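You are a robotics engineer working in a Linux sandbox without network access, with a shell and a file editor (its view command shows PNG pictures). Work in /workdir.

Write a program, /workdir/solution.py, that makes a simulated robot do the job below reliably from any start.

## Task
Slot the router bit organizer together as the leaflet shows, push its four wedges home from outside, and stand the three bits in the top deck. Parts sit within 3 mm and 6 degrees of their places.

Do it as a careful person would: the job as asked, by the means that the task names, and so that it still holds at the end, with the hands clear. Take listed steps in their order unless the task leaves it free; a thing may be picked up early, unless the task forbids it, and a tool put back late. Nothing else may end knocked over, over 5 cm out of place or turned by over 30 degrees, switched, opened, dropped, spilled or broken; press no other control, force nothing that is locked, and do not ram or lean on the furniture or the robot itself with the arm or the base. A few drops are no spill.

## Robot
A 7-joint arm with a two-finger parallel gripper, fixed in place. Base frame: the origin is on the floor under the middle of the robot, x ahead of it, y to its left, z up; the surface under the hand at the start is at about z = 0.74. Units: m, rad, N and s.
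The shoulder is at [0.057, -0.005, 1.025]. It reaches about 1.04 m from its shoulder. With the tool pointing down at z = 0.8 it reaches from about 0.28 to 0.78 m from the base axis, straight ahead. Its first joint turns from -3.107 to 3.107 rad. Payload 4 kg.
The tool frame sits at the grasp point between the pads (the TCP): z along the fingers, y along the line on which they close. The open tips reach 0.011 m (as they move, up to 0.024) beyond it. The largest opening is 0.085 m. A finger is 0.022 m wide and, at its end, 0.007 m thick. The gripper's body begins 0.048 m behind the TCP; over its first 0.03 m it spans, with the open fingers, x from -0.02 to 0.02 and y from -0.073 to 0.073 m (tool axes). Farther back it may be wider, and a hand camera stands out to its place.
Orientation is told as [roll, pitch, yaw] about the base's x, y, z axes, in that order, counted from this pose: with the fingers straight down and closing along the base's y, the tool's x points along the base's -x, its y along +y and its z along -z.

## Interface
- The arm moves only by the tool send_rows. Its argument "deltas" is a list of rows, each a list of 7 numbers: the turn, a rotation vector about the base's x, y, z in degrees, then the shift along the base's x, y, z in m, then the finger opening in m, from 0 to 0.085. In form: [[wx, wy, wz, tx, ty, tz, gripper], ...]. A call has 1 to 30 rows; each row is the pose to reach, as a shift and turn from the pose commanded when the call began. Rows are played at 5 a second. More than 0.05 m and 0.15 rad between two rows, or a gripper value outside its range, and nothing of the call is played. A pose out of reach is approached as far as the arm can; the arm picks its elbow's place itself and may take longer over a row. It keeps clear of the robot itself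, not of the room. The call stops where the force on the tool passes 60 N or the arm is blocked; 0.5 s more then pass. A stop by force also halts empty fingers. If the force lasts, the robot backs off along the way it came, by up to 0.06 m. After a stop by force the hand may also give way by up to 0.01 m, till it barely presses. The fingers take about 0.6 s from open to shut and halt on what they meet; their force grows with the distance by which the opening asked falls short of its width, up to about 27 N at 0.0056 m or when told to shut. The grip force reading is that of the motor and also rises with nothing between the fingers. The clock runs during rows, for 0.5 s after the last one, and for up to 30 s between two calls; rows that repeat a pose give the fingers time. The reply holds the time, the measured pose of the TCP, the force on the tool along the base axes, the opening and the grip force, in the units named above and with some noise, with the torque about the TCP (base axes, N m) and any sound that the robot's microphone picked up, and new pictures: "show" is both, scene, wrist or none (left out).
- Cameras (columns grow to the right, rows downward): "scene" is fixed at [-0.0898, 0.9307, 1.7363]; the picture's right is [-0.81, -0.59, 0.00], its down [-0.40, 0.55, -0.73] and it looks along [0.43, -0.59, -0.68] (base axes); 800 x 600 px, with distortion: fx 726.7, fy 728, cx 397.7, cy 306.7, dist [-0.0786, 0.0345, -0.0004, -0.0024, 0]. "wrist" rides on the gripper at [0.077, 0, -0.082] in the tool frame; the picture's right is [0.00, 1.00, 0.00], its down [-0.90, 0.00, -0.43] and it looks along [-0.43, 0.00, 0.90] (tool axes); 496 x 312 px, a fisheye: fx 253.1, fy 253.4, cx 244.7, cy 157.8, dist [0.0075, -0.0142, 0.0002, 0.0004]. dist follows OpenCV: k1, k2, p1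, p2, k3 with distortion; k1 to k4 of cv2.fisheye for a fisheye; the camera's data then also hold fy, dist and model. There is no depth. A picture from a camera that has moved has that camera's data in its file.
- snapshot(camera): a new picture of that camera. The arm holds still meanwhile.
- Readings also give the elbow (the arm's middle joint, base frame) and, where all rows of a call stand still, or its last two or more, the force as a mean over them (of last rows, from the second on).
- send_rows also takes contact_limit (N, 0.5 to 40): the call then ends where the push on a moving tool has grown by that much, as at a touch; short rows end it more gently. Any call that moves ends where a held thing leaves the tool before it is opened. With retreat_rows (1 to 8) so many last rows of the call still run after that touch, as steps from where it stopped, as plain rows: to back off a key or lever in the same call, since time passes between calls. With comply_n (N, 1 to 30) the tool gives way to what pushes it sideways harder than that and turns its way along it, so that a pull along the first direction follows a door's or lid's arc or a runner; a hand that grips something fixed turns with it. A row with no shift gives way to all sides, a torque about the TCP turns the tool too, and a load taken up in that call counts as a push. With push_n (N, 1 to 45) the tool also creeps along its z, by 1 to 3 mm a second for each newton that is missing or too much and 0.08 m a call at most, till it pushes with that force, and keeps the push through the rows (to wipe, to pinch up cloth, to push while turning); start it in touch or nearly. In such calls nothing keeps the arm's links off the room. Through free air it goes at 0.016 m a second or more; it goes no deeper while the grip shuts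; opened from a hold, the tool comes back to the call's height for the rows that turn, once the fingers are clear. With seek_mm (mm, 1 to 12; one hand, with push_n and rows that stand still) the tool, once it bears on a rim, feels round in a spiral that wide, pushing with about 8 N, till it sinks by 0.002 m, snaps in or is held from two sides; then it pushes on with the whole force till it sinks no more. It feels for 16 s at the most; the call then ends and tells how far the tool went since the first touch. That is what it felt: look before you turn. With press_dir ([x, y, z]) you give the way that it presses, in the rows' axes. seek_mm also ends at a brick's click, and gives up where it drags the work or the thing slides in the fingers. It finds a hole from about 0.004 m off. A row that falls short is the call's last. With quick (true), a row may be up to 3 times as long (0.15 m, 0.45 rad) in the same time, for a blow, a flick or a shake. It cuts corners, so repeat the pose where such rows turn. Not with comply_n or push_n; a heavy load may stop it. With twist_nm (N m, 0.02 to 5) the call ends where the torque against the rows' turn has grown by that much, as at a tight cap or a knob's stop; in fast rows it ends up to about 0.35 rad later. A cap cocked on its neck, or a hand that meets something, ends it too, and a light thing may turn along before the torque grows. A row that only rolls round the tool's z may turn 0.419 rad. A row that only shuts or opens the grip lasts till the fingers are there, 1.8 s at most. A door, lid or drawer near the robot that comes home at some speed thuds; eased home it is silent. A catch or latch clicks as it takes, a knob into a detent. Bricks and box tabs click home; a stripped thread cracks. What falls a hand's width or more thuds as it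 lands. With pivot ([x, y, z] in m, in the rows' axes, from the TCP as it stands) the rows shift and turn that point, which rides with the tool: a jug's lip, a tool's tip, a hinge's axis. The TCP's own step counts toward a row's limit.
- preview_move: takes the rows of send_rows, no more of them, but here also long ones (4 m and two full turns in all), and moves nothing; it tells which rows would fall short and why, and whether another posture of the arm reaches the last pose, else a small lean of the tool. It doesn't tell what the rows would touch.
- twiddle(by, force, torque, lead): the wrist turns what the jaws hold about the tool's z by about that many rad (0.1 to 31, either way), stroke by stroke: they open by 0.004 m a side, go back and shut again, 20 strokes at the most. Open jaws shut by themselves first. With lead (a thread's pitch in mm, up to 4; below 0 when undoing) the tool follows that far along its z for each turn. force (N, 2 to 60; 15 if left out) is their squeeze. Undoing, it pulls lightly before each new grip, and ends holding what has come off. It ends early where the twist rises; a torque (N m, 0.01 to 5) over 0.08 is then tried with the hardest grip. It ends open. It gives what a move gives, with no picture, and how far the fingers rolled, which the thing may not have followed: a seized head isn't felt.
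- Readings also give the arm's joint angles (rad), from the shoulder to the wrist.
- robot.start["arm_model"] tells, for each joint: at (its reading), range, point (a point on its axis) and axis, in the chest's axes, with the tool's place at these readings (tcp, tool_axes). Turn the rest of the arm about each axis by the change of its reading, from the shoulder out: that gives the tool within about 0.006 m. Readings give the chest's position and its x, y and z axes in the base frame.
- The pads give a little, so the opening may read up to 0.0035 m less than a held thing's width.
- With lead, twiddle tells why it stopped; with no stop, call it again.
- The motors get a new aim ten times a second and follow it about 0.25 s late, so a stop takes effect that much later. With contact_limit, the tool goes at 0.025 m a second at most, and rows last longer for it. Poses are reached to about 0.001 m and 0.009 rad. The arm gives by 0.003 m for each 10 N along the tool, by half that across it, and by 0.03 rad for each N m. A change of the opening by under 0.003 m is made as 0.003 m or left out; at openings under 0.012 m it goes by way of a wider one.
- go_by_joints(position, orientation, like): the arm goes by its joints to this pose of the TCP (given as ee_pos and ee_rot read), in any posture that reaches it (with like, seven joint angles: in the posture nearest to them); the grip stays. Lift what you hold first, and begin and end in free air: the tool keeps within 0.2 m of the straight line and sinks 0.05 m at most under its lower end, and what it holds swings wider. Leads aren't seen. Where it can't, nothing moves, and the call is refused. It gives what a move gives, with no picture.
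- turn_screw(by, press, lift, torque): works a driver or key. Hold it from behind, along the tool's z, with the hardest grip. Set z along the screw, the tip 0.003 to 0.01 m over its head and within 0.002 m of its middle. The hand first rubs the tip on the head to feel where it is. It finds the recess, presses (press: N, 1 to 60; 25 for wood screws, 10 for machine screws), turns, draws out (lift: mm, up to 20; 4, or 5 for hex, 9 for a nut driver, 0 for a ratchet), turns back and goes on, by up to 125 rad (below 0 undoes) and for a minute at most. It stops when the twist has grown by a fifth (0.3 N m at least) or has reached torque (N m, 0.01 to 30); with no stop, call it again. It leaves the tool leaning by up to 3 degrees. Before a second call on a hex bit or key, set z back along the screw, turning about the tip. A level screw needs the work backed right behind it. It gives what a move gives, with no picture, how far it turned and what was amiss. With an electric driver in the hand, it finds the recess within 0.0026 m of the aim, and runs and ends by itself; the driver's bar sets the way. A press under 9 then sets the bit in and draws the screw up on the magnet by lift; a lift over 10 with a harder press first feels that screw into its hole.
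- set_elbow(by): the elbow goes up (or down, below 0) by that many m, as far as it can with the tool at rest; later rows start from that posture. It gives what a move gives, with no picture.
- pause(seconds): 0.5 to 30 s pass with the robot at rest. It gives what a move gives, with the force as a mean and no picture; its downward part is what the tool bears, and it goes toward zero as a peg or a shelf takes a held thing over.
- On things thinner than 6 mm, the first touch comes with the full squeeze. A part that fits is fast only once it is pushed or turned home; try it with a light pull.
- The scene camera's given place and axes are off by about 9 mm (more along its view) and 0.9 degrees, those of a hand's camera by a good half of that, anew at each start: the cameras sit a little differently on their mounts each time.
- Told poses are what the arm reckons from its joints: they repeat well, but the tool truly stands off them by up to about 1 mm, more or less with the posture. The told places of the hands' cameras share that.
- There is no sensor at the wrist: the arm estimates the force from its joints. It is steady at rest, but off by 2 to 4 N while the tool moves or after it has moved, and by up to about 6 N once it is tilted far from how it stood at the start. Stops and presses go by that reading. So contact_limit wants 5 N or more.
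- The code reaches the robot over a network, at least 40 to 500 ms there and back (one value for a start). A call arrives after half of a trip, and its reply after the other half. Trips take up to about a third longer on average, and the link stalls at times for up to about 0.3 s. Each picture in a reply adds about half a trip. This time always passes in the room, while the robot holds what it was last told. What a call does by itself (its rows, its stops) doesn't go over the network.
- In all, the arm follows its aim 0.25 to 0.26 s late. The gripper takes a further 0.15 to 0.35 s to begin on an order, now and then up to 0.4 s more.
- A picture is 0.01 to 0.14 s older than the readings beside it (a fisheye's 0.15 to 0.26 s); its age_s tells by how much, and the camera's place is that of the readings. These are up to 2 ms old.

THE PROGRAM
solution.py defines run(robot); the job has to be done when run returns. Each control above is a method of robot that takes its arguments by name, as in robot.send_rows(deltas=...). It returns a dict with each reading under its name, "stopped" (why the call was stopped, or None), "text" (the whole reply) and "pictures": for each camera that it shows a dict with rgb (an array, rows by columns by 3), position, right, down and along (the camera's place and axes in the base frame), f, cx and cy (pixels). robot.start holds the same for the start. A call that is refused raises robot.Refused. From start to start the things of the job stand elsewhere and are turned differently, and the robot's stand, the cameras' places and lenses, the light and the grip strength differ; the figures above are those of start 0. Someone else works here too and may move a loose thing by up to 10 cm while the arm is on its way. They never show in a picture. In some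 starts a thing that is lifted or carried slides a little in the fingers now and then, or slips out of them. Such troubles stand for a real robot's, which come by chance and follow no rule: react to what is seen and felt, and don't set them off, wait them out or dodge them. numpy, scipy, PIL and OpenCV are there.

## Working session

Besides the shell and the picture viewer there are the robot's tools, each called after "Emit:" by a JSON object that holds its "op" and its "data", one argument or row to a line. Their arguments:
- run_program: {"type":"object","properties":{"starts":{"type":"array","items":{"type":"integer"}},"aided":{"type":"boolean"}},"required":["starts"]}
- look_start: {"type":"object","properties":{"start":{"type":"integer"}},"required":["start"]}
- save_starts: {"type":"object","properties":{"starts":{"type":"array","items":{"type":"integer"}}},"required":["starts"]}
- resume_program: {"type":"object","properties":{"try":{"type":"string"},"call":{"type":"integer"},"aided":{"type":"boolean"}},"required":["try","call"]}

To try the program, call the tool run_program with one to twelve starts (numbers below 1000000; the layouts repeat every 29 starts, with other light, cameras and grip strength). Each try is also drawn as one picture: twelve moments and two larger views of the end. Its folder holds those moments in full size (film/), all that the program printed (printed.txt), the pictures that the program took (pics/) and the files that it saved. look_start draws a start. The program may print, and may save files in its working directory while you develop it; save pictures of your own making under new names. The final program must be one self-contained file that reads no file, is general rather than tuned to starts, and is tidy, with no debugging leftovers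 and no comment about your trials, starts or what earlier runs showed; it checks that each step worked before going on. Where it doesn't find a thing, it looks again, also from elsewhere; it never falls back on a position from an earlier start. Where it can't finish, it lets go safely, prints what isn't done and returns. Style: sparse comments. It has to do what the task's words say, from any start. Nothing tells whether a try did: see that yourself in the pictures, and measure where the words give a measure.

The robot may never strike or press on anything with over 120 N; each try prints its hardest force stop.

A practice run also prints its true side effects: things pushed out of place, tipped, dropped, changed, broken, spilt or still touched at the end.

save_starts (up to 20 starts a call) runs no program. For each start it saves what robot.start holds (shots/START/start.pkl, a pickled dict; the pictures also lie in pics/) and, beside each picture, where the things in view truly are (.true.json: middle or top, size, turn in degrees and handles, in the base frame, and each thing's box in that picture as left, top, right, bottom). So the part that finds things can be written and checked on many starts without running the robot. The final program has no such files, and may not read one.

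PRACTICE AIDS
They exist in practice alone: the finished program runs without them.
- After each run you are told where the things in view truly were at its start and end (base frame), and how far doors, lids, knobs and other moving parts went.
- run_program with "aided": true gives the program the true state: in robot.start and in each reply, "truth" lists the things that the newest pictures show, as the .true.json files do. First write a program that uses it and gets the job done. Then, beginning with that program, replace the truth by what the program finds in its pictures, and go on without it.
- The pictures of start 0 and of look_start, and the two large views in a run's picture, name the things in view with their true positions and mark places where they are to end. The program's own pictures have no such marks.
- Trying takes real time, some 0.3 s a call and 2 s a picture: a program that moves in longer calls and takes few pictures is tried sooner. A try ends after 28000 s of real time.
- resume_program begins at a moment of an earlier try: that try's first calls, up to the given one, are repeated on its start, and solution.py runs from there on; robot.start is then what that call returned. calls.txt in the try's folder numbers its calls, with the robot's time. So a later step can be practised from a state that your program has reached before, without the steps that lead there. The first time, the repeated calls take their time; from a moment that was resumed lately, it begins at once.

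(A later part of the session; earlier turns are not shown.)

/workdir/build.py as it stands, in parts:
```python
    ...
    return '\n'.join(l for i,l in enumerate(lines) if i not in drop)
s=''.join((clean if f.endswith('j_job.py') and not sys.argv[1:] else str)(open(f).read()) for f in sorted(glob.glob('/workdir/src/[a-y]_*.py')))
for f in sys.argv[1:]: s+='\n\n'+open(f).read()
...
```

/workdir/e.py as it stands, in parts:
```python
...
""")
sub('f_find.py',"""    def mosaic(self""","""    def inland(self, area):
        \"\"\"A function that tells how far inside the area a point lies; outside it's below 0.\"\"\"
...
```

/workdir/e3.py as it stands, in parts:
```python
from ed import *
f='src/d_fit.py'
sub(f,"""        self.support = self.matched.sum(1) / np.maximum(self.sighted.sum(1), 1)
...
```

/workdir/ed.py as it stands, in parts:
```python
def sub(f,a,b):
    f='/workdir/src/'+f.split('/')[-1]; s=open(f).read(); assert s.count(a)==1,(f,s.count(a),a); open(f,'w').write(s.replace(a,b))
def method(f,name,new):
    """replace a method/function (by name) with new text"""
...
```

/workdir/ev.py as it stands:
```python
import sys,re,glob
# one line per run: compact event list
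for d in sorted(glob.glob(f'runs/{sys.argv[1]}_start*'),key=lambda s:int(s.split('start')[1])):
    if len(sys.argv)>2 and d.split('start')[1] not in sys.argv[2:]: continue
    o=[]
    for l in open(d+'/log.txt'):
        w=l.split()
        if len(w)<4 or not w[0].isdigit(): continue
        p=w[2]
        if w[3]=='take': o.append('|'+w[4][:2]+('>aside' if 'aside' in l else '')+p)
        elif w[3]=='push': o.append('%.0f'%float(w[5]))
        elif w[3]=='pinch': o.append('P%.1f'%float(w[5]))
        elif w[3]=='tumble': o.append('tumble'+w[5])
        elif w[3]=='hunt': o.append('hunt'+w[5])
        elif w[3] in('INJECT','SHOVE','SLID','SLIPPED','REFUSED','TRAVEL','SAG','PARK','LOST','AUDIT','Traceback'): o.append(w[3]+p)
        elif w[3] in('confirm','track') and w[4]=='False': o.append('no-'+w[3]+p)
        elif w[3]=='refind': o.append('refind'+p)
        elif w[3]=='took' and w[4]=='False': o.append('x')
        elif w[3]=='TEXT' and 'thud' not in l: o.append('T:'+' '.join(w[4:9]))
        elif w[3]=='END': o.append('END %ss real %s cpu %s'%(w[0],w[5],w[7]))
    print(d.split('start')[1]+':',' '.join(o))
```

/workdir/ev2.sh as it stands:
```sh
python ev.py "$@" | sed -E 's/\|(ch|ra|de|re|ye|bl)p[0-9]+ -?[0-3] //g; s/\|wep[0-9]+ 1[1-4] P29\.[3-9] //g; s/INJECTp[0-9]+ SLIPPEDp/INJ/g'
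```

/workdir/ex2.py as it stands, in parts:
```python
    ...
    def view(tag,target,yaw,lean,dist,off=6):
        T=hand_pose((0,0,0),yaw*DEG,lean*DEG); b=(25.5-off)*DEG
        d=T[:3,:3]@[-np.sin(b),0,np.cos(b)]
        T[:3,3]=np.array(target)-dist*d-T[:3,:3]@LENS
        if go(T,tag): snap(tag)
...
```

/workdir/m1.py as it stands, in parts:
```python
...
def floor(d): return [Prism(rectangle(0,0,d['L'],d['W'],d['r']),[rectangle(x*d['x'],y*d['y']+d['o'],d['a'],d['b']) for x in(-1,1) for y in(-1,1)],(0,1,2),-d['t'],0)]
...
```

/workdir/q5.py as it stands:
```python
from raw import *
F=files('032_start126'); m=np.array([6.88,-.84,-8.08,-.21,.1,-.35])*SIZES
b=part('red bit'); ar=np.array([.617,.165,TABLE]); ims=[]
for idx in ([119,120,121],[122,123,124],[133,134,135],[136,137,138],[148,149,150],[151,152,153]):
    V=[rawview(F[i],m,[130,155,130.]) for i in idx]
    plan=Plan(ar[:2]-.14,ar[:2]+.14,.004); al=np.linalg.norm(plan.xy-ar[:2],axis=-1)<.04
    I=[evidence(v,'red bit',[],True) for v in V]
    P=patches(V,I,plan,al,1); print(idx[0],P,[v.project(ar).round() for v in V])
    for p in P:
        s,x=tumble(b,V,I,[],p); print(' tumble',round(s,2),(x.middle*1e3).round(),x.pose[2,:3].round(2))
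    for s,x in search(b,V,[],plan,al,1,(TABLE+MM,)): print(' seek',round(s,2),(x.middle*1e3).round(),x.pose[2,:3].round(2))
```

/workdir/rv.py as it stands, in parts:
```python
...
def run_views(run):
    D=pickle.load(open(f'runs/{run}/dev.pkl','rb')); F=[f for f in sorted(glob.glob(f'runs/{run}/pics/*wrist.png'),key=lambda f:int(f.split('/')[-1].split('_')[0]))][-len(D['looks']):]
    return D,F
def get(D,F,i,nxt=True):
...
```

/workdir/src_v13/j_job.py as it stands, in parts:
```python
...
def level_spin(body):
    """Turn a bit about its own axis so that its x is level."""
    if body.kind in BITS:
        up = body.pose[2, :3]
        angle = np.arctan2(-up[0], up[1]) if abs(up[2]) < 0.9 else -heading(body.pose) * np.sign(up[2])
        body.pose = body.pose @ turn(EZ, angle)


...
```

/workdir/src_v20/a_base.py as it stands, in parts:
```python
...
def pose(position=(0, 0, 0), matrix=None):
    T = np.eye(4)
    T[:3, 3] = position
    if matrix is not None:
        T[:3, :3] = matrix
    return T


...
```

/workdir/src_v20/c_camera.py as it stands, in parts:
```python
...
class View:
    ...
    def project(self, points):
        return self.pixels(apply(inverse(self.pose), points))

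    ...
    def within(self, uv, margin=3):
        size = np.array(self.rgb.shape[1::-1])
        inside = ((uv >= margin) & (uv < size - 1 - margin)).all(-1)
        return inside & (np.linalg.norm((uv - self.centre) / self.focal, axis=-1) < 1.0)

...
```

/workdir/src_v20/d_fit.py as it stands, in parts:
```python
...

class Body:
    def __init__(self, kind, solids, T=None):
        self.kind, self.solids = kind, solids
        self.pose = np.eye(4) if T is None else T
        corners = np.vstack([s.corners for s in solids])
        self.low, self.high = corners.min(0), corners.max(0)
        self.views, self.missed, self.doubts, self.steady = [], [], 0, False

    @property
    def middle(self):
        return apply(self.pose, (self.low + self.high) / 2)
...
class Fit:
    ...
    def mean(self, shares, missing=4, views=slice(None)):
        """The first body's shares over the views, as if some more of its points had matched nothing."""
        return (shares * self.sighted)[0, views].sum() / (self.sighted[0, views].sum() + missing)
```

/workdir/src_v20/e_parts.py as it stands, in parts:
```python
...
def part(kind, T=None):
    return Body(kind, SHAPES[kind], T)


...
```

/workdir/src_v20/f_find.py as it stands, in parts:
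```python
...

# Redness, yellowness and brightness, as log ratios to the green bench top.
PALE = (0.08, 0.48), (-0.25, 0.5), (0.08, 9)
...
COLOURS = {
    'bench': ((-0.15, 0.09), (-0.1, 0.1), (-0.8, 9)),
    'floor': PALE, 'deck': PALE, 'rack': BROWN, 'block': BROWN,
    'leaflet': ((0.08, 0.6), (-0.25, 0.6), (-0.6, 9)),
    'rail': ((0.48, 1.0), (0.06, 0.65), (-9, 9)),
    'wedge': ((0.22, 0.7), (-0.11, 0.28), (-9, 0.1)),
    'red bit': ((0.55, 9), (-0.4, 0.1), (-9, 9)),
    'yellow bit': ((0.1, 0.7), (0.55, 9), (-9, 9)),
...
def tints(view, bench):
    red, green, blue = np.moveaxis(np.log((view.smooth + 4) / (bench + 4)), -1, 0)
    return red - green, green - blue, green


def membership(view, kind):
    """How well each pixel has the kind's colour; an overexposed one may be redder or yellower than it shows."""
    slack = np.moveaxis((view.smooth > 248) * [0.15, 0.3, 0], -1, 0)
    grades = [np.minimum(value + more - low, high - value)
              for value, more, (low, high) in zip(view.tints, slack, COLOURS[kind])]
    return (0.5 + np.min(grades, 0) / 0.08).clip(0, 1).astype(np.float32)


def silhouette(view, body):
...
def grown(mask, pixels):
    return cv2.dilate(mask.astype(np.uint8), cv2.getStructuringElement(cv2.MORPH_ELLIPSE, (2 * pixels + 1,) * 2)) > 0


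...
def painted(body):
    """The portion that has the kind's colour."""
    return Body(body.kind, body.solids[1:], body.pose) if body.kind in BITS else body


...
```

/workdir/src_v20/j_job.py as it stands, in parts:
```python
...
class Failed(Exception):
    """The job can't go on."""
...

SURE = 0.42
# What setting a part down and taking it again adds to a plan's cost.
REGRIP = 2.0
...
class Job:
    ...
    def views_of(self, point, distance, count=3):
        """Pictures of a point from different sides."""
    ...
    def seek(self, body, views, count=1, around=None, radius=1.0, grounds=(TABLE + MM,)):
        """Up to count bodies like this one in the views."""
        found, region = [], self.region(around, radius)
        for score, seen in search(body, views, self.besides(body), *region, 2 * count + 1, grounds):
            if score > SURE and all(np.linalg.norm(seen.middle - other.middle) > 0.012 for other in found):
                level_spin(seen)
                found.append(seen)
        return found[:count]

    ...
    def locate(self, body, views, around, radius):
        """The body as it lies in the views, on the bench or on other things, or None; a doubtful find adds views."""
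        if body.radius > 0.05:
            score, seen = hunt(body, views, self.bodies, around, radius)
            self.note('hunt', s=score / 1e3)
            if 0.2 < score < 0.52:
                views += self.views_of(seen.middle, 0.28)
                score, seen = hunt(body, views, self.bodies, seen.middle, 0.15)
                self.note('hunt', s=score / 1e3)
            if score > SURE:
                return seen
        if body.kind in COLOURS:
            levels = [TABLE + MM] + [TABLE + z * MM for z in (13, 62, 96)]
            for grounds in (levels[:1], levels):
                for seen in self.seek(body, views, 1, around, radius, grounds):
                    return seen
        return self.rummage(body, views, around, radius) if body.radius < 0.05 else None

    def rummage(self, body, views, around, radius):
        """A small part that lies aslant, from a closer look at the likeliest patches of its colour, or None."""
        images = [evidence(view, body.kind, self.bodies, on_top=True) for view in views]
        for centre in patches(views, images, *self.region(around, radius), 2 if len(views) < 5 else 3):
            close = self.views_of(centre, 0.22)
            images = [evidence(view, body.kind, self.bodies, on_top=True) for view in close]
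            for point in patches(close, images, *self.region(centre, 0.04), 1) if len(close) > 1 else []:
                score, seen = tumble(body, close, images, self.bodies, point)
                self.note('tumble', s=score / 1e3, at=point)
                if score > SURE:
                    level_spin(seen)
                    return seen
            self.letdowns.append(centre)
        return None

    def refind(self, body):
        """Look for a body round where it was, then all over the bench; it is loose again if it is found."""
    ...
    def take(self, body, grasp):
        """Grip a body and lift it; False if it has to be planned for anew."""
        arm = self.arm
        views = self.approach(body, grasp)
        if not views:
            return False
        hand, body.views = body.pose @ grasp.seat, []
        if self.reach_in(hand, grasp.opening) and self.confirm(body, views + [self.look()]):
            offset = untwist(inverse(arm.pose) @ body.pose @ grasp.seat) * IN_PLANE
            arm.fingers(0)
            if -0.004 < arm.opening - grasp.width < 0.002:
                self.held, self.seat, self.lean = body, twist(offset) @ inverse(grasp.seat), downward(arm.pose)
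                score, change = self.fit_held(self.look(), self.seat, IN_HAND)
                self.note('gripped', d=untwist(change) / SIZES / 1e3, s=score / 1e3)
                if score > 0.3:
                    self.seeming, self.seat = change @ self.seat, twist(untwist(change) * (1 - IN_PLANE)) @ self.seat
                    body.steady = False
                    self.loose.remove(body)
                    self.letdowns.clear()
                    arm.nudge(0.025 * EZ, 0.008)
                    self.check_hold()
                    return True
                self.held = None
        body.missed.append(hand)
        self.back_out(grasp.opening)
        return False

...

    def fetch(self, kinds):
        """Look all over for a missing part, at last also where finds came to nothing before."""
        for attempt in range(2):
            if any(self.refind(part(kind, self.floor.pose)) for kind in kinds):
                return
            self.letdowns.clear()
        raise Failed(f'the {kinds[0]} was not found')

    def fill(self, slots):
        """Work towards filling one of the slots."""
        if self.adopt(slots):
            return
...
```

```bash
cd /workdir; cat > e5.py <<'E'
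from ed import *
sub('f_find.py',"# Redness, yellowness and brightness, as log ratios to the green bench top.","# Redness, yellowness and brightness, as log ratios to the green bench top, then pinkness, which outlasts glare.")
sub('f_find.py',"'red bit': ((0.55, 9), (-0.4, 0.1), (-9, 9)),","'red bit': ((0.34, 9), (-0.4, 0.2), (-9, 9), (0.58, 9)),")
sub('f_find.py','''    slack = np.moveaxis((view.smooth > 248) * [0.15, 0.3, 0], -1, 0)
    grades = [np.minimum(value + more - low, high - value)
              for value, more, (low, high) in zip(view.tints, slack, COLOURS[kind])]
''','''    values = *view.tints, view.tints[0] - 2 * view.tints[1]
    slack = *np.moveaxis((view.smooth > 248) * [0.15, 0.3, 0], -1, 0), 0
    grades = [np.minimum(value + more - low, high - value)
              for value, more, (low, high) in zip(values, slack, COLOURS[kind])]
''')
sub('j_job.py','''"""A small part that lies aslant, from a closer look at the likeliest patches of its colour, or None."""''','''"""A small part, however it lies, from a closer look at the likeliest patches of its colour, or None."""''')
sub('j_job.py','''            close = self.views_of(centre, 0.22)
''','''            close = self.views_of(centre, 0.22)
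            for seen in self.seek(body, close, 1, centre, 0.04) if len(close) > 1 else []:
                return seen
''')
E
python e5.py; python build.py hook.py; python q5.py; head -5 dev.py; cat sb.py | head -30
```

```text
119 [array([0.621, 0.169, 0.758])] [array([198., 161.]), array([273., 116.]), array([281.,  97.])]
 tumble 0.26 [627. 170. 756.] [-0.31 -0.79 -0.53]
 seek 0.53 [616. 164. 761.] [ 0.03 -0.   -1.  ]
122 [array([0.621, 0.165, 0.75 ])] [array([236., 128.]), array([239., 128.]), array([237., 132.])]
 tumble 0.25 [621. 153. 752.] [-0.82  0.47 -0.34]
 seek 0.64 [616. 165. 761.] [ 0.  0. -1.]
133 [array([0.621, 0.165, 0.75 ])] [array([233., 130.]), array([270., 115.]), array([250., 109.])]
 tumble 0.25 [609. 175. 747.] [-0.28 -0.9   0.33]
 seek 0.58 [616. 165. 761.] [-0.04  0.01 -1.  ]
136 [array([0.617, 0.169, 0.742])] [array([208., 135.]), array([199., 136.]), array([254.,  83.])]
 tumble 0.29 [607. 174. 743.] [ 0.09 -0.92  0.37]
 seek 0.55 [616. 165. 761.] [-0.03  0.   -1.  ]
148 [array([0.621, 0.161, 0.754])] [array([236., 107.]), array([237.,  98.]), array([212.,  91.])]
 tumble 0.31 [612. 153. 744.] [ 0.48 -0.79  0.38]
 seek 0.63 [616. 165. 762.] [-0.    0.01 -1.  ]
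151 [array([0.621, 0.165, 0.75 ])] [array([242., 149.]), array([265., 117.]), array([247., 116.])]
 tumble 0.3 [606. 158. 744.] [-0.78 -0.49  0.4 ]
 seek 0.59 [617. 165. 761.] [-0.05  0.01 -1.  ]
import glob,pickle,json,sys,time
import os
for f in sorted(glob.glob('/workdir/'+os.environ.get('SRC','src')+'/[a-y]_*.py')): exec(compile(open(f).read(),f,'exec'))
from show import grid
np.set_printoptions(precision=4,suppress=True,linewidth=160)
from sv import *
import multiprocessing as mp
def one(run):
    t0=time.time(); j,views,D=setup(run); sc={}
    import dev
    s0=dev.search
    def s1(*a):
        r=s0(*a)
        for s,b in r: sc[id(b)]=s; keep.append(b)
        sc[a[0].kind]=[round(float(s),2) for s,b in r]
        return r
    keep=[]; dev.search=s1
    j.stock(views); dev.search=s0
    o=[]; used=set()
    for t in truths(run):
        k=NAMES[t['name']]
        if k=='floor': continue
        bs=sorted([b for b in j.loose if b.kind==k],key=lambda b:np.linalg.norm(b.middle-t['centre']))
        e=np.linalg.norm((bs[0].middle-t['centre'])[:2])*1e3 if bs else 999
        ez=(bs[0].middle-t['centre'])[2]*1e3 if bs else 0
        s=sc.get(id(bs[0]),sc['rack'][0]) if bs and e<20 else max(sc.get(k if k!='cheek' else 'rack') or [0])
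        if e>2.5 or s<.58 or abs(ez)>3: o.append('%s%s e%.0f,%.0f s%.2f'%('MISS ' if e>20 else '',k[:4],e,ez,s))
    return run[2:3]+':'+run[9:]+' %.0fs '%(time.time()-t0)+'; '.join(o)+' '+''.join(k for k in ('block','leaflet','rack') if k not in [b.kind for b in j.scenery])
def latest():
    L={}
    for d in sorted(glob.glob('runs/01[3-9]_start*'))+sorted(glob.glob('runs/02*_start*')):
        if os.path.exists(d+'/dev.pkl') and pickle.load(open(d+'/dev.pkl','rb'))['looks'][0]['truth']: L[int(d.split('start')[1])]=d[5:]
    return [L[k] for k in sorted(L)]
import os
if __name__=='__main__':
```

```bash
cd /workdir; cat > q6.py <<'E'
from rv import *
import multiprocessing as mp
KS=['wedge','yellow bit','blue bit','rail']
def one(d):
    rng=np.random.default_rng(0); R=[]
    run=d[5:]; D,F=run_views(run); n={k:0 for k in KS}
    for i in rng.permutation(np.arange(9,len(F)-1))[:26]:
        if D['looks'][i]['held'] or D['looks'][i+1]['held']: continue
        v,a,b,c,h=get(D,F,i); T=np.dstack([*v.tints,(v.smooth>248).any(-1)]); S=None
        for r in b:
            if r.kind not in KS or not v.within(v.project(r.middle),15) or np.linalg.norm(r.middle-v.pose[:3,3])>.4: continue
            S=S or {o:silhouette(v,o) for o in a+b+c+v.covers}
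            m=silhouette(v,painted(r))
            if any((S[o]&m).any() for o in S if o is not r) or not m.any(): continue
            inner=~grown(~m,1)
            if inner.sum()<20 or membership(v,'bench')[inner].mean()>.3: continue
            R.append((r.kind,run,i,membership(v,r.kind)[inner].mean(),T[inner][::2]))
    return R
if __name__=='__main__':
    with mp.Pool(2) as p: R=sum(p.map(one,sorted(glob.glob('runs/02[0147]_*'))+['runs/033_start126']),[])
    pickle.dump(R,open('red.pkl','wb'))
    for k in KS:
        r=sorted([x for x in R if x[0]==k],key=lambda x:x[3]); print(k,len(r),np.percentile([x[3] for x in r],[0,1,5,15,50]).round(2))
        for x in r[:5]: print('   ',x[1],x[2],round(float(x[3]),2),np.median(x[4],0).round(2))
E
timeout 570 python q6.py
```

```text
wedge 338 [0.   0.71 0.82 0.89 0.96]
    020_start72 77 0.0 [0.24 0.1  0.37 0.  ]
    027_start106 63 0.01 [0.23 0.   0.5  0.  ]
    024_start88 125 0.23 [0.24 0.12 0.2  1.  ]
    021_start76 64 0.7 [ 0.38  0.09 -0.89  0.  ]
    024_start95 80 0.73 [ 0.38  0.04 -0.55  0.  ]
yellow bit 109 [0.   0.   0.65 0.82 0.95]
    024_start88 125 0.0 [ 0.22  0.14 -0.92  0.  ]
    024_start88 98 0.0 [0.28 0.15 0.12 0.  ]
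    024_start94 62 0.0 [ 0.17 -0.16 -0.44  0.  ]
    024_start94 125 0.0 [ 0.18 -0.16 -0.53  0.  ]
    024_start94 121 0.0 [ 0.17 -0.14 -0.7   0.  ]
blue bit 103 [0.71 0.72 0.86 0.89 0.97]
    020_start73 80 0.71 [-0.17 -0.55 -0.25  0.  ]
    020_start73 131 0.72 [-0.23 -0.58 -0.34  0.  ]
    020_start73 69 0.74 [-0.22 -0.58 -0.39  0.  ]
    024_start89 92 0.84 [-0.18 -0.53 -0.53  0.  ]
    024_start97 114 0.84 [-0.21 -0.56 -0.78  0.  ]
rail 32 [0.89 0.9  0.92 0.94 0.97]
    021_start87 18 0.89 [ 0.54  0.13 -0.08  0.  ]
    021_start81 28 0.92 [ 0.65  0.18 -0.28  0.  ]
    027_start100 114 0.92 [ 0.65  0.17 -0.22  0.  ]
    027_start100 100 0.93 [ 0.66  0.21 -0.76  0.  ]
    024_start95 9 0.94 [ 0.61  0.15 -0.04  0.  ]
```

```bash
cd /workdir; cat > e5.py <<'E'
from ed import *
sub('d_fit.py','''class Body:
    def __init__(self, kind, solids, T=None):
''','''# The ratings from which a find is believed, and from which it is worth a try when there's no better one.
SURE, FAINT = 0.42, 0.28


class Body:
    def __init__(self, kind, solids, T=None):
''')
sub('d_fit.py',"self.views, self.missed, self.doubts, self.steady = [], [], 0, False","self.views, self.missed = [], []\n        self.doubts, self.steady, self.least = 0, False, SURE")
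sub('j_job.py',"SURE = 0.42\n","")
sub('j_job.py',"if score > SURE and all(np.linalg.norm(seen.middle","if score > body.least and all(np.linalg.norm(seen.middle")
sub('j_job.py','''            if score > SURE:
                return seen
        if body.kind in COLOURS:''','''            if score > body.least:
                return seen
        if body.kind in COLOURS:''')
sub('j_job.py','''                if score > SURE:
                    level_spin(seen)''','''                if score > body.least:
                    level_spin(seen)''')
method('j_job.py','fetch','''    def fetch(self, kinds):
        """Look all over for a missing part, at last also for a faint likeness and where finds came to nothing."""
        for least in (SURE, FAINT):
            for kind in kinds:
                body = part(kind, self.floor.pose)
                body.least = least
                if self.refind(body):
                    return
            self.letdowns.clear()
        raise Failed(f'the {kinds[0]} was not found')
''')
sub('j_job.py',"body.steady = False\n","body.steady, body.least = False, SURE\n")
E
python e5.py; python build.py hook.py; tail -8 sb.py; (timeout 3000 python sb.py > o1.txt 2>&1 &); sleep 560; cat o1.txt | cut -c1-110
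```

```text
    for d in sorted(glob.glob('runs/01[3-9]_start*'))+sorted(glob.glob('runs/02*_start*')):
        if os.path.exists(d+'/dev.pkl') and pickle.load(open(d+'/dev.pkl','rb'))['looks'][0]['truth']: L[int(d.split('start')[1])]=d[5:]
    return [L[k] for k in sorted(L)]
import os
if __name__=='__main__':
    cv2.setNumThreads(1)
    with mp.Pool(2) as p:
        for r in p.imap(one,sys.argv[1:] or latest()): print(r,flush=True)
3:0 48s  
3:3 62s  
3:4 60s  
4:5 48s  
3:6 59s  
3:7 58s  
4:10 53s  
5:11 45s  
5:12 40s  
6:13 42s  
4:14 45s  
6:15 49s wedg e3,0 s0.58; deck e3,1 s0.78; red  e3,1 s0.73; blue e3,-1 s0.47 
3:16 39s  
6:17 43s wedg e2,1 s0.57 
5:18 34s  
6:19 40s rail e3,0 s0.69; deck e4,1 s0.72; wedg e3,1 s0.65 
6:20 46s yell e1,1 s0.49 
5:21 47s wedg e1,-1 s0.57 
5:22 45s wedg e3,1 s0.62 
6:23 48s rail e3,-0 s0.77 
6:24 45s  
5:25 44s  
6:26 40s wedg e1,-1 s0.55 
```

Emit:
{"op": "run_program", "data": {
  "starts": [130,131,132,133,134,135,136,137,138,139,140,141]
}}

```text
start 130: the program ran to its end; ended at 665 s after 350 calls; force stops 0; side effects: none; picture: runs/034_start130/film.png
truly, at the start (base frame, m): organizer floor middle [0.285, 0.464, 0.748], turned 169.0 degrees; stepped cheek middle [0.174, 0.591, 0.798], turned -45.0 degrees; stepped cheek middle [0.132, 0.634, 0.798], turned -45.0 degrees; notched rail middle [-0.01, 0.658, 0.758], turned 39.0 degrees; drilled deck middle [0.5, 0.078, 0.746], turned 137.0 degrees; locking wedge middle [0.75, 0.202, 0.75], turned -71.0 degrees; locking wedge middle [0.441, 0.341, 0.752], turned 139.0 degrees; drilled deck middle [0.561, 0.199, 0.746], turned -35.0 degrees; locking wedge middle [0.478, 0.389, 0.752], turned 163.0 degrees; locking wedge middle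 [0.667, 0.208, 0.75], turned -152.0 degrees; red router bit middle [0.77, 0.277, 0.762], turned -136.0 degrees; yellow router bit middle [0.394, 0.271, 0.767], turned -91.0 degrees; blue router bit middle [0.384, 0.327, 0.768], turned 111.0 degrees
truly, at the end (base frame, m): organizer floor middle [0.285, 0.463, 0.748], turned 169.0 degrees; stepped cheek middle [0.211, 0.474, 0.798], turned -11.0 degrees; stepped cheek middle [0.358, 0.445, 0.798], turned -12.0 degrees; notched rail middle [0.275, 0.412, 0.772], turned -11.0 degrees; drilled deck middle [0.292, 0.494, 0.83], turned 169.0 degrees; locking wedge middle [0.368, 0.479, 0.846], turned -12.0 degrees; locking wedge middle [0.216, 0.509, 0.846], turned 169.0 degrees; drilled deck middle [0.28, 0.436, 0.796], turned -11.0 degrees; locking wedge middle [0.203, 0.451, 0.812], turned 169.0 degrees; locking wedge middle [0.356, 0.421, 0.812], turned -12.0 degrees; red router bit middle [0.251, 0.503, 0.83], turned -103.0 degrees; yellow router bit middle [0.292, 0.494, 0.833], turned -75.0 degrees; blue router bit middle [0.334, 0.486, 0.834], turned 129.0 degrees
The organizer is built and the bits stand in it.

start 131: the program ran to its end; ended at 700 s after 376 calls; force stops 0; side effects: none; picture: runs/034_start131/film.png
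truly, at the start (base frame, m): organizer floor middle [0.365, 0.411, 0.748], turned 164.0 degrees; stepped cheek middle [0.21, 0.485, 0.798], turned -45.0 degrees; stepped cheek middle [0.167, 0.528, 0.798], turned -45.0 degrees; notched rail middle [0.064, 0.691, 0.758], turned -136.0 degrees; drilled deck middle [0.483, 0.016, 0.746], turned -51.0 degrees; locking wedge middle [0.79, 0.064, 0.75], turned 179.0 degrees; locking wedge middle [0.571, 0.318, 0.75], turned -5.0 degrees; drilled deck middle [0.622, 0.114, 0.746], turned -62.0 degrees; locking wedge middle [0.249, 0.246, 0.75], turned 76.0 degrees; locking wedge middle [0.313, 0.222, 0.751], turned 20.0 degrees; red router bit middle [0.768, 0.24, 0.762], turned -71.0 degrees; yellow router bit middle [0.483, 0.237, 0.767], turned 180.0 degrees; blue router bit middle [0.546, 0.159, 0.751], turned 127.0 degrees
truly, at the end (base frame, m): organizer floor middle [0.365, 0.409, 0.748], turned 164.0 degrees; stepped cheek middle [0.292, 0.426, 0.798], turned -16.0 degrees; stepped cheek middle [0.436, 0.385, 0.798], turned -16.0 degrees; notched rail middle [0.351, 0.358, 0.772], turned 164.0 degrees; drilled deck middle [0.374, 0.439, 0.83], turned -16.0 degrees; locking wedge middle [0.283, 0.403, 0.812], turned 164.0 degrees; locking wedge middle [0.432, 0.361, 0.812], turned -16.0 degrees; drilled deck middle [0.358, 0.382, 0.796], turned -16.0 degrees; locking wedge middle [0.299, 0.459, 0.846], turned 164.0 degrees; locking wedge middle [0.448, 0.418, 0.846], turned -16.0 degrees; red router bit middle [0.334, 0.45, 0.83], turned -72.0 degrees; yellow router bit middle [0.373, 0.439, 0.833], turned -151.0 degrees; blue router bit middle [0.415, 0.428, 0.834], turned -109.0 degrees; leaflet middle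 [0.625, 0.535, 0.873], turned -37.0 degrees
The organizer is built and the bits stand in it.

start 132: the program ran to its end; ended at 691 s after 369 calls; force stops 0; side effects: none; picture: runs/034_start132/film.png
truly, at the start (base frame, m): organizer floor middle [0.421, -0.01, 0.748], turned -113.0 degrees; stepped cheek middle [0.442, 0.195, 0.798], turned -90.0 degrees; stepped cheek middle [0.442, 0.255, 0.798], turned -90.0 degrees; notched rail middle [0.44, 0.339, 0.758], turned -13.0 degrees; drilled deck middle [0.303, -0.353, 0.746], turned 97.0 degrees; locking wedge middle [0.568, -0.053, 0.75], turned 94.0 degrees; locking wedge middle [0.529, -0.228, 0.75], turned 21.0 degrees; drilled deck middle [0.422, -0.388, 0.746], turned -90.0 degrees; locking wedge middle [0.506, -0.341, 0.75], turned 76.0 degrees; locking wedge middle [0.579, -0.474, 0.75], turned -58.0 degrees; red router bit middle [0.417, -0.183, 0.764], turned -178.0 degrees; yellow router bit middle [0.74, -0.335, 0.765], turned 157.0 degrees; blue router bit middle [0.471, -0.183, 0.768], turned 144.0 degrees; leaflet middle [0.759, -0.024, 0.873], turned -76.0 degrees
truly, at the end (base frame, m): organizer floor middle [0.42, -0.009, 0.748], turned -114.0 degrees; stepped cheek middle [0.387, -0.076, 0.798], turned -114.0 degrees; stepped cheek middle [0.448, 0.061, 0.798], turned -114.0 degrees; notched rail middle [0.372, 0.012, 0.772], turned 66.0 degrees; drilled deck middle [0.449, -0.022, 0.83], turned 66.0 degrees; locking wedge middle [0.481, 0.049, 0.846], turned 66.0 degrees; locking wedge middle [0.426, 0.074, 0.812], turned 66.0 degrees; drilled deck middle [0.395, 0.002, 0.796], turned -114.0 degrees; locking wedge middle [0.362, -0.07, 0.812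], turned -113.0 degrees; locking wedge middle [0.418, -0.093, 0.846], turned -114.0 degrees; red router bit middle [0.466, 0.016, 0.83], turned -156.0 degrees; yellow router bit middle [0.45, -0.022, 0.833], turned 148.0 degrees; blue router bit middle [0.432, -0.06, 0.834], turned 165.0 degrees; leaflet middle [0.759, -0.024, 0.873], turned -76.0 degrees
The organizer is built and the bits stand in it.

start 133: the program ran to its end; ended at 1013 s after 508 calls; force stops 0; side effects: none; picture: runs/034_start133/film.png
truly, at the start (base frame, m): organizer floor middle [0.343, 0.507, 0.748], turned -47.0 degrees; stepped cheek middle [0.21, 0.627, 0.798], turned -45.0 degrees; stepped cheek middle [0.167, 0.669, 0.798], turned -45.0 degrees; notched rail middle [0.002, 0.722, 0.758], turned -72.0 degrees; drilled deck middle [0.535, 0.105, 0.746], turned -50.0 degrees; locking wedge middle [0.431, 0.576, 0.75], turned -37.0 degrees; locking wedge middle [0.42, 0.36, 0.752], turned 104.0 degrees; drilled deck middle [0.551, 0.208, 0.746], turned -43.0 degrees; locking wedge middle [0.566, 0.292, 0.75], turned 6.0 degrees; locking wedge middle [0.767, 0.421, 0.75], turned 134.0 degrees; red router bit middle [0.761, 0.176, 0.762], turned 27.0 degrees; yellow router bit middle [0.808, 0.364, 0.765], turned 38.0 degrees; blue router bit middle [0.677, 0.277, 0.766], turned 65.0 degrees
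truly, at the end (base frame, m): organizer floor middle [0.343, 0.507, 0.748], turned -47.0 degrees; stepped cheek middle [0.289, 0.56, 0.798], turned -47.0 degrees; stepped cheek middle [0.392, 0.451, 0.798], turned -47.0 degrees; notched rail middle [0.306, 0.472, 0.772], turned -47.0 degrees; drilled deck middle [0.366, 0.529, 0.83], turned -47.0 degrees; locking wedge middle [0.419, 0.473, 0.846], turned -47.0 degrees; locking wedge middle [0.27, 0.545, 0.812], turned 133.0 degrees; drilled deck middle [0.323, 0.489, 0.796], turned -47.0 degrees; locking wedge middle [0.376, 0.432, 0.812], turned -47.0 degrees; locking wedge middle [0.313, 0.585, 0.846], turned 133.0 degrees; red router bit middle [0.338, 0.56, 0.83], turned 86.0 degrees; yellow router bit middle [0.366, 0.53, 0.833], turned 16.0 degrees; blue router bit middle [0.395, 0.499, 0.834], turned 93.0 degrees; leaflet middle [0.579, 0.684, 0.873], turned -40.0 degrees
The organizer is built and the bits stand in it.

start 134: the program ran to its end; ended at 779 s after 356 calls; force stops 0; side effects: none; picture: runs/034_start134/film.png
truly, at the start (base frame, m): organizer floor middle [0.404, 0.045, 0.748], turned -89.0 degrees; stepped cheek middle [0.441, 0.195, 0.798], turned -90.0 degrees; stepped cheek middle [0.441, 0.255, 0.798], turned -90.0 degrees; notched rail middle [0.477, 0.307, 0.758], turned -175.0 degrees; drilled deck middle [0.361, -0.388, 0.746], turned 20.0 degrees; locking wedge middle [0.542, -0.172, 0.752], turned 130.0 degrees; locking wedge middle [0.476, -0.288, 0.75], turned -128.0 degrees; drilled deck middle [0.518, -0.483, 0.746], turned 90.0 degrees; locking wedge middle [0.345, -0.284, 0.75], turned 172.0 degrees; locking wedge middle [0.484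, -0.137, 0.752], turned 6.0 degrees; red router bit middle [0.63, -0.436, 0.762], turned 26.0 degrees; yellow router bit middle [0.366, -0.15, 0.767], turned 16.0 degrees; blue router bit middle [0.688, -0.369, 0.766], turned -162.0 degrees; leaflet middle [0.731, -0.054, 0.873], turned -90.0 degrees
truly, at the end (base frame, m): organizer floor middle [0.403, 0.045, 0.748], turned -89.0 degrees; stepped cheek middle [0.399, 0.119, 0.798], turned -89.0 degrees; stepped cheek middle [0.401, -0.03, 0.798], turned -89.0 degrees; notched rail middle [0.351, 0.044, 0.772], turned -89.0 degrees; drilled deck middle [0.376, 0.044, 0.796], turned 91.0 degrees; locking wedge middle [0.374, 0.123, 0.812], turned 91.0 degrees; locking wedge middle [0.377, -0.034, 0.812], turned -89.0 degrees; drilled deck middle [0.435, 0.045, 0.83], turned 91.0 degrees; locking wedge middle [0.436, -0.032, 0.846], turned -89.0 degrees; locking wedge middle [0.433, 0.122, 0.846], turned 91.0 degrees; red router bit middle [0.434, 0.086, 0.83], turned 87.0 degrees; yellow router bit middle [0.435, 0.045, 0.833], turned 47.0 degrees; blue router bit middle [0.435, 0.002, 0.834], turned -71.0 degrees; leaflet middle [0.731, -0.054, 0.873], turned -90.0 degrees
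The organizer is built and the bits stand in it.

start 135: the program ran to its end; ended at 643 s after 343 calls; force stops 0; side effects: none; picture: runs/034_start135/film.png
truly, at the start (base frame, m): organizer floor middle [0.286, 0.402, 0.748], turned -129.0 degrees; stepped cheek middle [0.174, 0.591, 0.798], turned -45.0 degrees; stepped cheek middle [0.132, 0.634, 0.798], turned -45.0 degrees; notched rail middle [0.084, 0.752, 0.758], turned -114.0 degrees; drilled deck middle [0.431, 0.137, 0.746], turned -52.0 degrees; locking wedge middle [0.501, 0.316, 0.751], turned 133.0 degrees; locking wedge middle [0.537, 0.153, 0.75], turned -91.0 degrees; drilled deck middle [0.689, 0.159, 0.746], turned 31.0 degrees; locking wedge middle [0.552, 0.239, 0.75], turned -43.0 degrees; locking wedge middle [0.493, 0.378, 0.752], turned -32.0 degrees; red router bit middle [0.415, 0.538, 0.762], turned 119.0 degrees; yellow router bit middle [0.489, 0.24, 0.765], turned -18.0 degrees; blue router bit middle [0.585, 0.052, 0.766], turned -145.0 degrees
truly, at the end (base frame, m): organizer floor middle [0.288, 0.402, 0.748], turned -130.0 degrees; stepped cheek middle [0.243, 0.342, 0.798], turned 50.0 degrees; stepped cheek middle [0.34, 0.456, 0.798], turned 49.0 degrees; notched rail middle [0.329, 0.367, 0.772], turned 50.0 degrees; drilled deck middle [0.265, 0.421, 0.83], turned 50.0 degrees; locking wedge middle [0.26, 0.323, 0.812], turned -130.0 degrees; locking wedge middle [0.215, 0.361, 0.846], turned -130.0 degrees; drilled deck middle [0.31, 0.383, 0.796], turned 50.0 degrees; locking wedge middle [0.315, 0.48, 0.846], turned 50.0 degrees; locking wedge middle [0.36, 0.442, 0.812], turned 50.0 degrees; red router bit middle [0.239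, 0.389, 0.83], turned 124.0 degrees; yellow router bit middle [0.264, 0.421, 0.833], turned 16.0 degrees; blue router bit middle [0.293, 0.453, 0.834], turned -95.0 degrees; leaflet middle [0.618, 0.609, 0.873], turned -38.0 degrees
The organizer is built and the bits stand in it.

start 136: the program ran to its end; ended at 650 s after 359 calls; force stops 0; side effects: none; picture: runs/034_start136/film.png
truly, at the start (base frame, m): organizer floor middle [0.33, 0.5, 0.748], turned 136.0 degrees; stepped cheek middle [0.174, 0.591, 0.798], turned -45.0 degrees; stepped cheek middle [0.132, 0.634, 0.798], turned -45.0 degrees; notched rail middle [0.072, 0.797, 0.758], turned -92.0 degrees; drilled deck middle [0.433, 0.122, 0.746], turned -43.0 degrees; locking wedge middle [0.67, 0.372, 0.75], turned 94.0 degrees; locking wedge middle [0.237, 0.299, 0.75], turned -28.0 degrees; drilled deck middle [0.51, 0.27, 0.747], turned 166.0 degrees; locking wedge middle [0.721, 0.318, 0.75], turned -87.0 degrees; locking wedge middle [0.61, 0.076, 0.75], turned 18.0 degrees; red router bit middle [0.706, 0.468, 0.762], turned -162.0 degrees; yellow router bit middle [0.657, 0.207, 0.765], turned 114.0 degrees; blue router bit middle [0.558, 0.125, 0.766], turned 49.0 degrees; leaflet middle [0.534, 0.666, 0.873], turned -39.0 degrees
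truly, at the end (base frame, m): organizer floor middle [0.329, 0.499, 0.748], turned 136.0 degrees; stepped cheek middle [0.273, 0.548, 0.798], turned -44.0 degrees; stepped cheek middle [0.381, 0.444, 0.798], turned -44.0 degrees; notched rail middle [0.293, 0.461, 0.772], turned -44.0 degrees; drilled deck middle [0.351, 0.521, 0.83], turned -44.0 degrees; locking wedge middle [0.295, 0.575, 0.846], turned 136.0 degrees; locking wedge middle [0.366, 0.425, 0.812], turned -44.0 degrees; drilled deck middle [0.31, 0.479, 0.796], turned 136.0 degrees; locking wedge middle [0.407, 0.468, 0.846], turned -44.0 degrees; locking wedge middle [0.254, 0.533, 0.812], turned 136.0 degrees; red router bit middle [0.322, 0.55, 0.83], turned -116.0 degrees; yellow router bit middle [0.351, 0.521, 0.833], turned 168.0 degrees; blue router bit middle [0.382, 0.492, 0.834], turned 100.0 degrees; leaflet middle [0.534, 0.666, 0.873], turned -39.0 degrees
The organizer is built and the bits stand in it.

start 137: the program ran to its end; ended at 1233 s after 583 calls; force stops 0; side effects: none; picture: runs/034_start137/film.png
truly, at the start (base frame, m): organizer floor middle [0.229, 0.466, 0.748], turned -126.0 degrees; stepped cheek middle [0.174, 0.591, 0.798], turned -45.0 degrees; stepped cheek middle [0.132, 0.634, 0.798], turned -45.0 degrees; notched rail middle [0.073, 0.66, 0.758], turned 46.0 degrees; drilled deck middle [0.427, 0.169, 0.746], turned 135.0 degrees; locking wedge middle [0.695, 0.166, 0.75], turned 28.0 degrees; locking wedge middle [0.336, 0.374, 0.752], turned 173.0 degrees; drilled deck middle [0.433, 0.26, 0.748], turned -43.0 degrees; locking wedge middle [0.483, 0.348, 0.752], turned 127.0 degrees; locking wedge middle [0.344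, 0.15, 0.75], turned 117.0 degrees; red router bit middle [0.777, 0.264, 0.762], turned 130.0 degrees; yellow router bit middle [0.415, 0.469, 0.767], turned -120.0 degrees; blue router bit middle [0.467, 0.4, 0.768], turned 141.0 degrees
truly, at the end (base frame, m): organizer floor middle [0.228, 0.462, 0.748], turned -127.0 degrees; stepped cheek middle [0.186, 0.4, 0.798], turned 53.0 degrees; stepped cheek middle [0.275, 0.521, 0.798], turned 53.0 degrees; notched rail middle [0.27, 0.431, 0.772], turned 54.0 degrees; drilled deck middle [0.203, 0.481, 0.83], turned -126.0 degrees; locking wedge middle [0.296, 0.509, 0.812], turned 54.0 degrees; locking wedge middle [0.204, 0.383, 0.812], turned -126.0 degrees; drilled deck middle [0.25, 0.446, 0.796], turned 54.0 degrees; locking wedge middle [0.157, 0.419, 0.846], turned -125.0 degrees; locking wedge middle [0.249, 0.543, 0.846], turned 53.0 degrees; red router bit middle [0.178, 0.448, 0.83], turned 153.0 degrees; yellow router bit middle [0.203, 0.482, 0.833], turned -96.0 degrees; blue router bit middle [0.228, 0.515, 0.834], turned 164.0 degrees; leaflet middle [0.571, 0.637, 0.873], turned -49.0 degrees
The organizer is built and the bits stand in it.

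start 138: the program ran to its end; ended at 696 s after 345 calls; force stops 0; side effects: none; picture: runs/034_start138/film.png
truly, at the start (base frame, m): organizer floor middle [0.293, 0.43, 0.748], turned 134.0 degrees; stepped cheek middle [0.174, 0.591, 0.798], turned -45.0 degrees; stepped cheek middle [0.132, 0.634, 0.798], turned -45.0 degrees; notched rail middle [0.357, 0.621, 0.758], turned 136.0 degrees; drilled deck middle [0.492, 0.087, 0.746], turned -36.0 degrees; locking wedge middle [0.493, 0.231, 0.75], turned -91.0 degrees; locking wedge middle [0.507, 0.37, 0.752], turned -177.0 degrees; drilled deck middle [0.634, 0.136, 0.746], turned -57.0 degrees; locking wedge middle [0.44, 0.485, 0.751], turned -82.0 degrees; locking wedge middle [0.755, 0.166, 0.75], turned 125.0 degrees; red router bit middle [0.803, 0.197, 0.762], turned 52.0 degrees; yellow router bit middle [0.7, 0.398, 0.765], turned 81.0 degrees; blue router bit middle [0.534, 0.281, 0.766], turned 110.0 degrees
truly, at the end (base frame, m): organizer floor middle [0.293, 0.43, 0.748], turned 134.0 degrees; stepped cheek middle [0.238, 0.481, 0.798], turned -46.0 degrees; stepped cheek middle [0.343, 0.374, 0.798], turned -46.0 degrees; notched rail middle [0.256, 0.394, 0.772], turned 134.0 degrees; drilled deck middle [0.316, 0.452, 0.83], turned -45.0 degrees; locking wedge middle [0.37, 0.397, 0.846], turned -46.0 degrees; locking wedge middle [0.219, 0.466, 0.812], turned 134.0 degrees; drilled deck middle [0.273, 0.411, 0.796], turned -46.0 degrees; locking wedge middle [0.328, 0.355, 0.812], turned -46.0 degrees; locking wedge middle [0.262, 0.507, 0.846], turned 134.0 degrees; red router bit middle [0.287, 0.482, 0.83], turned 37.0 degrees; yellow router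 bit middle [0.316, 0.451, 0.833], turned 111.0 degrees; blue router bit middle [0.346, 0.421, 0.834], turned 139.0 degrees; leaflet middle [0.548, 0.632, 0.873], turned -48.0 degrees
The organizer is built and the bits stand in it.

start 139: the program ran to its end; ended at 1071 s after 532 calls; force stops 0; side effects: none; picture: runs/034_start139/film.png
truly, at the start (base frame, m): organizer floor middle [0.176, 0.386, 0.748], turned -55.0 degrees; stepped cheek middle [0.139, 0.556, 0.798], turned -45.0 degrees; stepped cheek middle [0.097, 0.599, 0.798], turned -45.0 degrees; notched rail middle [0.11, 0.733, 0.758], turned -107.0 degrees; drilled deck middle [0.456, 0.078, 0.746], turned 117.0 degrees; locking wedge middle [0.435, 0.275, 0.752], turned 118.0 degrees; locking wedge middle [0.365, 0.398, 0.752], turned -43.0 degrees; drilled deck middle [0.616, 0.124, 0.746], turned 124.0 degrees; locking wedge middle [0.4, 0.329, 0.752], turned -25.0 degrees; locking wedge middle [0.429, 0.413, 0.752], turned 149.0 degrees; red router bit middle [0.54, 0.256, 0.762], turned -167.0 degrees; yellow router bit middle [0.669, 0.45, 0.765], turned 58.0 degrees; blue router bit middle [0.333, 0.233, 0.768], turned 148.0 degrees; leaflet middle [0.453, 0.631, 0.873], turned -47.0 degrees
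truly, at the end (base frame, m): organizer floor middle [0.181, 0.378, 0.748], turned -57.0 degrees; stepped cheek middle [0.219, 0.313, 0.798], turned -57.0 degrees; stepped cheek middle [0.138, 0.439, 0.798], turned -57.0 degrees; notched rail middle [0.137, 0.35, 0.772], turned 123.0 degrees; drilled deck middle [0.208, 0.394, 0.83], turned 123.0 degrees; locking wedge middle [0.116, 0.428, 0.812], turned 123.0 degrees; locking wedge middle [0.2, 0.297, 0.812], turned -57.0 degrees; drilled deck middle [0.158, 0.363, 0.796], turned 123.0 degrees; locking wedge middle [0.25, 0.329, 0.846], turned -57.0 degrees; locking wedge middle [0.166, 0.46, 0.846], turned 123.0 degrees; red router bit middle [0.185, 0.429, 0.83], turned -119.0 degrees; yellow router bit middle [0.208, 0.394, 0.833], turned 121.0 degrees; blue router bit middle [0.231, 0.359, 0.834], turned 165.0 degrees; leaflet middle [0.453, 0.631, 0.873], turned -47.0 degrees
The organizer is built and the bits stand in it.

start 140: the program ran to its end; ended at 40 s after 25 calls; force stops 0; side effects: none; picture: runs/034_start140/film.png
truly, at the start (base frame, m): organizer floor middle [0.24, 0.509, 0.748], turned 128.0 degrees; stepped cheek middle [0.139, 0.627, 0.798], turned -45.0 degrees; stepped cheek middle [0.097, 0.669, 0.798], turned -45.0 degrees; notched rail middle [0.011, 0.723, 0.758], turned 87.0 degrees; drilled deck middle [0.389, 0.18, 0.746], turned -39.0 degrees; locking wedge middle [0.447, 0.475, 0.751], turned -111.0 degrees; locking wedge middle [0.655, 0.38, 0.75], turned 149.0 degrees; drilled deck middle [0.502, 0.183, 0.746], turned -48.0 degrees; locking wedge middle [0.389, 0.292, 0.75], turned 37.0 degrees; locking wedge middle [0.543, 0.239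, 0.75], turned -86.0 degrees; red router bit middle [0.637, 0.458, 0.762], turned 14.0 degrees; yellow router bit middle [0.72, 0.414, 0.765], turned -18.0 degrees; blue router bit middle [0.698, 0.313, 0.766], turned -4.0 degrees
truly, at the end (base frame, m): organizer floor middle [0.24, 0.509, 0.748], turned 128.0 degrees; stepped cheek middle [0.139, 0.627, 0.798], turned -45.0 degrees; stepped cheek middle [0.097, 0.669, 0.798], turned -45.0 degrees; notched rail middle [0.011, 0.723, 0.758], turned 87.0 degrees; drilled deck middle [0.389, 0.18, 0.746], turned -39.0 degrees; locking wedge middle [0.447, 0.475, 0.751], turned -111.0 degrees; locking wedge middle [0.655, 0.38, 0.75], turned 149.0 degrees; drilled deck middle [0.502, 0.183, 0.746], turned -48.0 degrees; locking wedge middle [0.389, 0.292, 0.75], turned 37.0 degrees; red router bit middle [0.637, 0.458, 0.762], turned 14.0 degrees; yellow router bit middle [0.72, 0.414, 0.765], turned -18.0 degrees; blue router bit middle [0.698, 0.313, 0.766], turned -4.0 degrees
Stopped: the floor plate was not found.
Not done: left cheek, right cheek, rail, lower deck, top deck, lower wedge of the left cheek, lower wedge of the right cheek, top wedge of the left cheek, top wedge of the right cheek, red bit, yellow bit, blue bit

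start 141: the program ran to its end; ended at 713 s after 392 calls; force stops 0; side effects: none; picture: runs/034_start141/film.png
truly, at the start (base frame, m): organizer floor middle [0.285, 0.467, 0.748], turned 48.0 degrees; stepped cheek middle [0.139, 0.627, 0.798], turned -45.0 degrees; stepped cheek middle [0.097, 0.669, 0.798], turned -45.0 degrees; notched rail middle [-0.004, 0.705, 0.758], turned -165.0 degrees; drilled deck middle [0.471, 0.081, 0.746], turned -67.0 degrees; locking wedge middle [0.454, 0.477, 0.751], turned -156.0 degrees; locking wedge middle [0.412, 0.349, 0.752], turned -161.0 degrees; drilled deck middle [0.511, 0.206, 0.746], turned -48.0 degrees; locking wedge middle [0.276, 0.257, 0.75], turned -160.0 degrees; locking wedge middle [0.511, 0.444, 0.75], turned -124.0 degrees; red router bit middle [0.637, 0.431, 0.762], turned 159.0 degrees; yellow router bit middle [0.686, 0.238, 0.765], turned -172.0 degrees; blue router bit middle [0.507, 0.291, 0.766], turned 125.0 degrees
truly, at the end (base frame, m): organizer floor middle [0.285, 0.466, 0.748], turned 48.0 degrees; stepped cheek middle [0.237, 0.408, 0.798], turned 48.0 degrees; stepped cheek middle [0.338, 0.52, 0.798], turned 48.0 degrees; notched rail middle [0.324, 0.432, 0.772], turned 48.0 degrees; drilled deck middle [0.262, 0.487, 0.83], turned 48.0 degrees; locking wedge middle [0.357, 0.506, 0.812], turned 48.0 degrees; locking wedge middle [0.254, 0.39, 0.812], turned -132.0 degrees; drilled deck middle [0.305, 0.448, 0.796], turned 48.0 degrees; locking wedge middle [0.313, 0.545, 0.846], turned 48.0 degrees; locking wedge middle [0.21, 0.43, 0.846], turned -132.0 degrees; red router bit middle [0.233, 0.456, 0.83], turned -98.0 degrees; yellow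 router bit middle [0.261, 0.488, 0.833], turned -123.0 degrees; blue router bit middle [0.29, 0.52, 0.834], turned 158.0 degrees
The organizer is built and the bits stand in it.
```

```bash
cd /workdir; wc -l o1.txt; grep -E "MISS|red" o1.txt | cut -c1-110; pgrep -f sb.py | wc -l; sh ev2.sh 034 | cut -c1-330
```

```text
91 o1.txt
6:15 49s wedg e3,0 s0.58; deck e3,1 s0.78; red  e3,1 s0.73; blue e3,-1 s0.47 
8:58 53s wedg e4,1 s0.62; wedg e3,-0 s0.72; wedg e3,1 s0.63; red  e3,0 s0.72; yell e3,1 s0.65 
8:61 45s red  e1,0 s0.58 
8:63 54s deck e3,-1 s0.70; wedg e3,-0 s0.73; deck e3,-0 s0.73; wedg e3,-0 s0.67; red  e3,1 s0.70 
0:73 95s red  e3,1 s0.79 
1:76 39s rail e3,-2 s0.74; wedg e3,-1 s0.71; red  e3,-0 s0.77; blue e3,1 s0.78 
1:82 44s chee e3,0 s0.69; rail e3,0 s0.62; wedg e3,0 s0.67; wedg e3,1 s0.64; red  e3,0 s0.78; yell e3,1 s0.65;
1:86 32s wedg e4,0 s0.65; red  e3,0 s0.77 
1:87 27s chee e3,0 s0.72; rail e3,-1 s0.82; red  e3,1 s0.70 
0
130: |wep62 SAGp67 12 P29.5 |we>asidep78 |yep91 SLIDp96 1 AUDITp118 END 665s real 1097 cpu 95
131: |bl>asidep104 |bl>asidep109 AUDITp123 END 700s real 1084 cpu 102
132: |rap27 SLIDp32 -3 AUDITp113 END 690s real 1004 cpu 77
133: |we>asidep70 |we>asidep83 no-confirmp86 no-confirmp86 x |we>asidep86 no-confirmp87 refindp90 x |we>asidep90 x |we>asidep93 no-confirmp94 refindp97 x |we>asidep97 x |we>asidep100 no-confirmp101 refindp104 x |we>asidep104 |yep135 no-confirmp136 refindp139 x |ye>asidep139 |ye>asidep144 AUDITp158 END 1013s real 1351 cpu 126
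134: |rap27 SLIDp32 1 SLIDp34 |wep54 no-confirmp56 no-confirmp56 refindp59 x AUDITp118 END 779s real 1086 cpu 87
135: |chp9 10 1 |chp18 12 1 AUDITp113 END 643s real 1020 cpu 83
136: |dep36 SLIDp41 0 |wep70 SAGp75 12 P29.5 |we>asidep79 AUDITp119 END 650s real 1020 cpu 96
137: |chp18 SLIDp23 1 |rap27 SLIDp33 SLIDp34 SLIDp35 -4 SLIDp37 no-confirmp39 hunt0.29 hunt0.8 refindp45 |ra>asidep45 |dep59 SLIDp64 0 |dep68 SLIDp73 0 |wep77 SLIPPEDp81 refindp84 |we>asidep84 |we>asidep89 |we>asidep94 no-confirmp95 refindp98 x |we>asidep98 SLIPPEDp102 refindp105 |we>asidep105 |we>asidep110 |we>asidep115 no-conf
138: SLIDp34 |dep45 23 0 AUDITp113 END 696s real 1109 cpu 91
139: |rap27 15 13 12 12 SLIDp34 14 13 12 12 SLIDp36 SLIDp37 16 13 12 12 SLIDp40 PARKp41 T:out of reach, approached as T:out of reach, approached as T:out of reach, approached as T:out of reach, approached as TRAVELp41 T:out of reach, approached as T:out of reach, approached as |rap42 no-confirmp43 hunt0.27 hunt0.56 refindp49 x |
140: END 40s real 69 cpu 7
141: |dep45 SLIDp51 1 |blp95 30 2 |re>asidep104 SLIDp109 |re>asidep109 AUDITp123 END 713s real 1094 cpu 93
```

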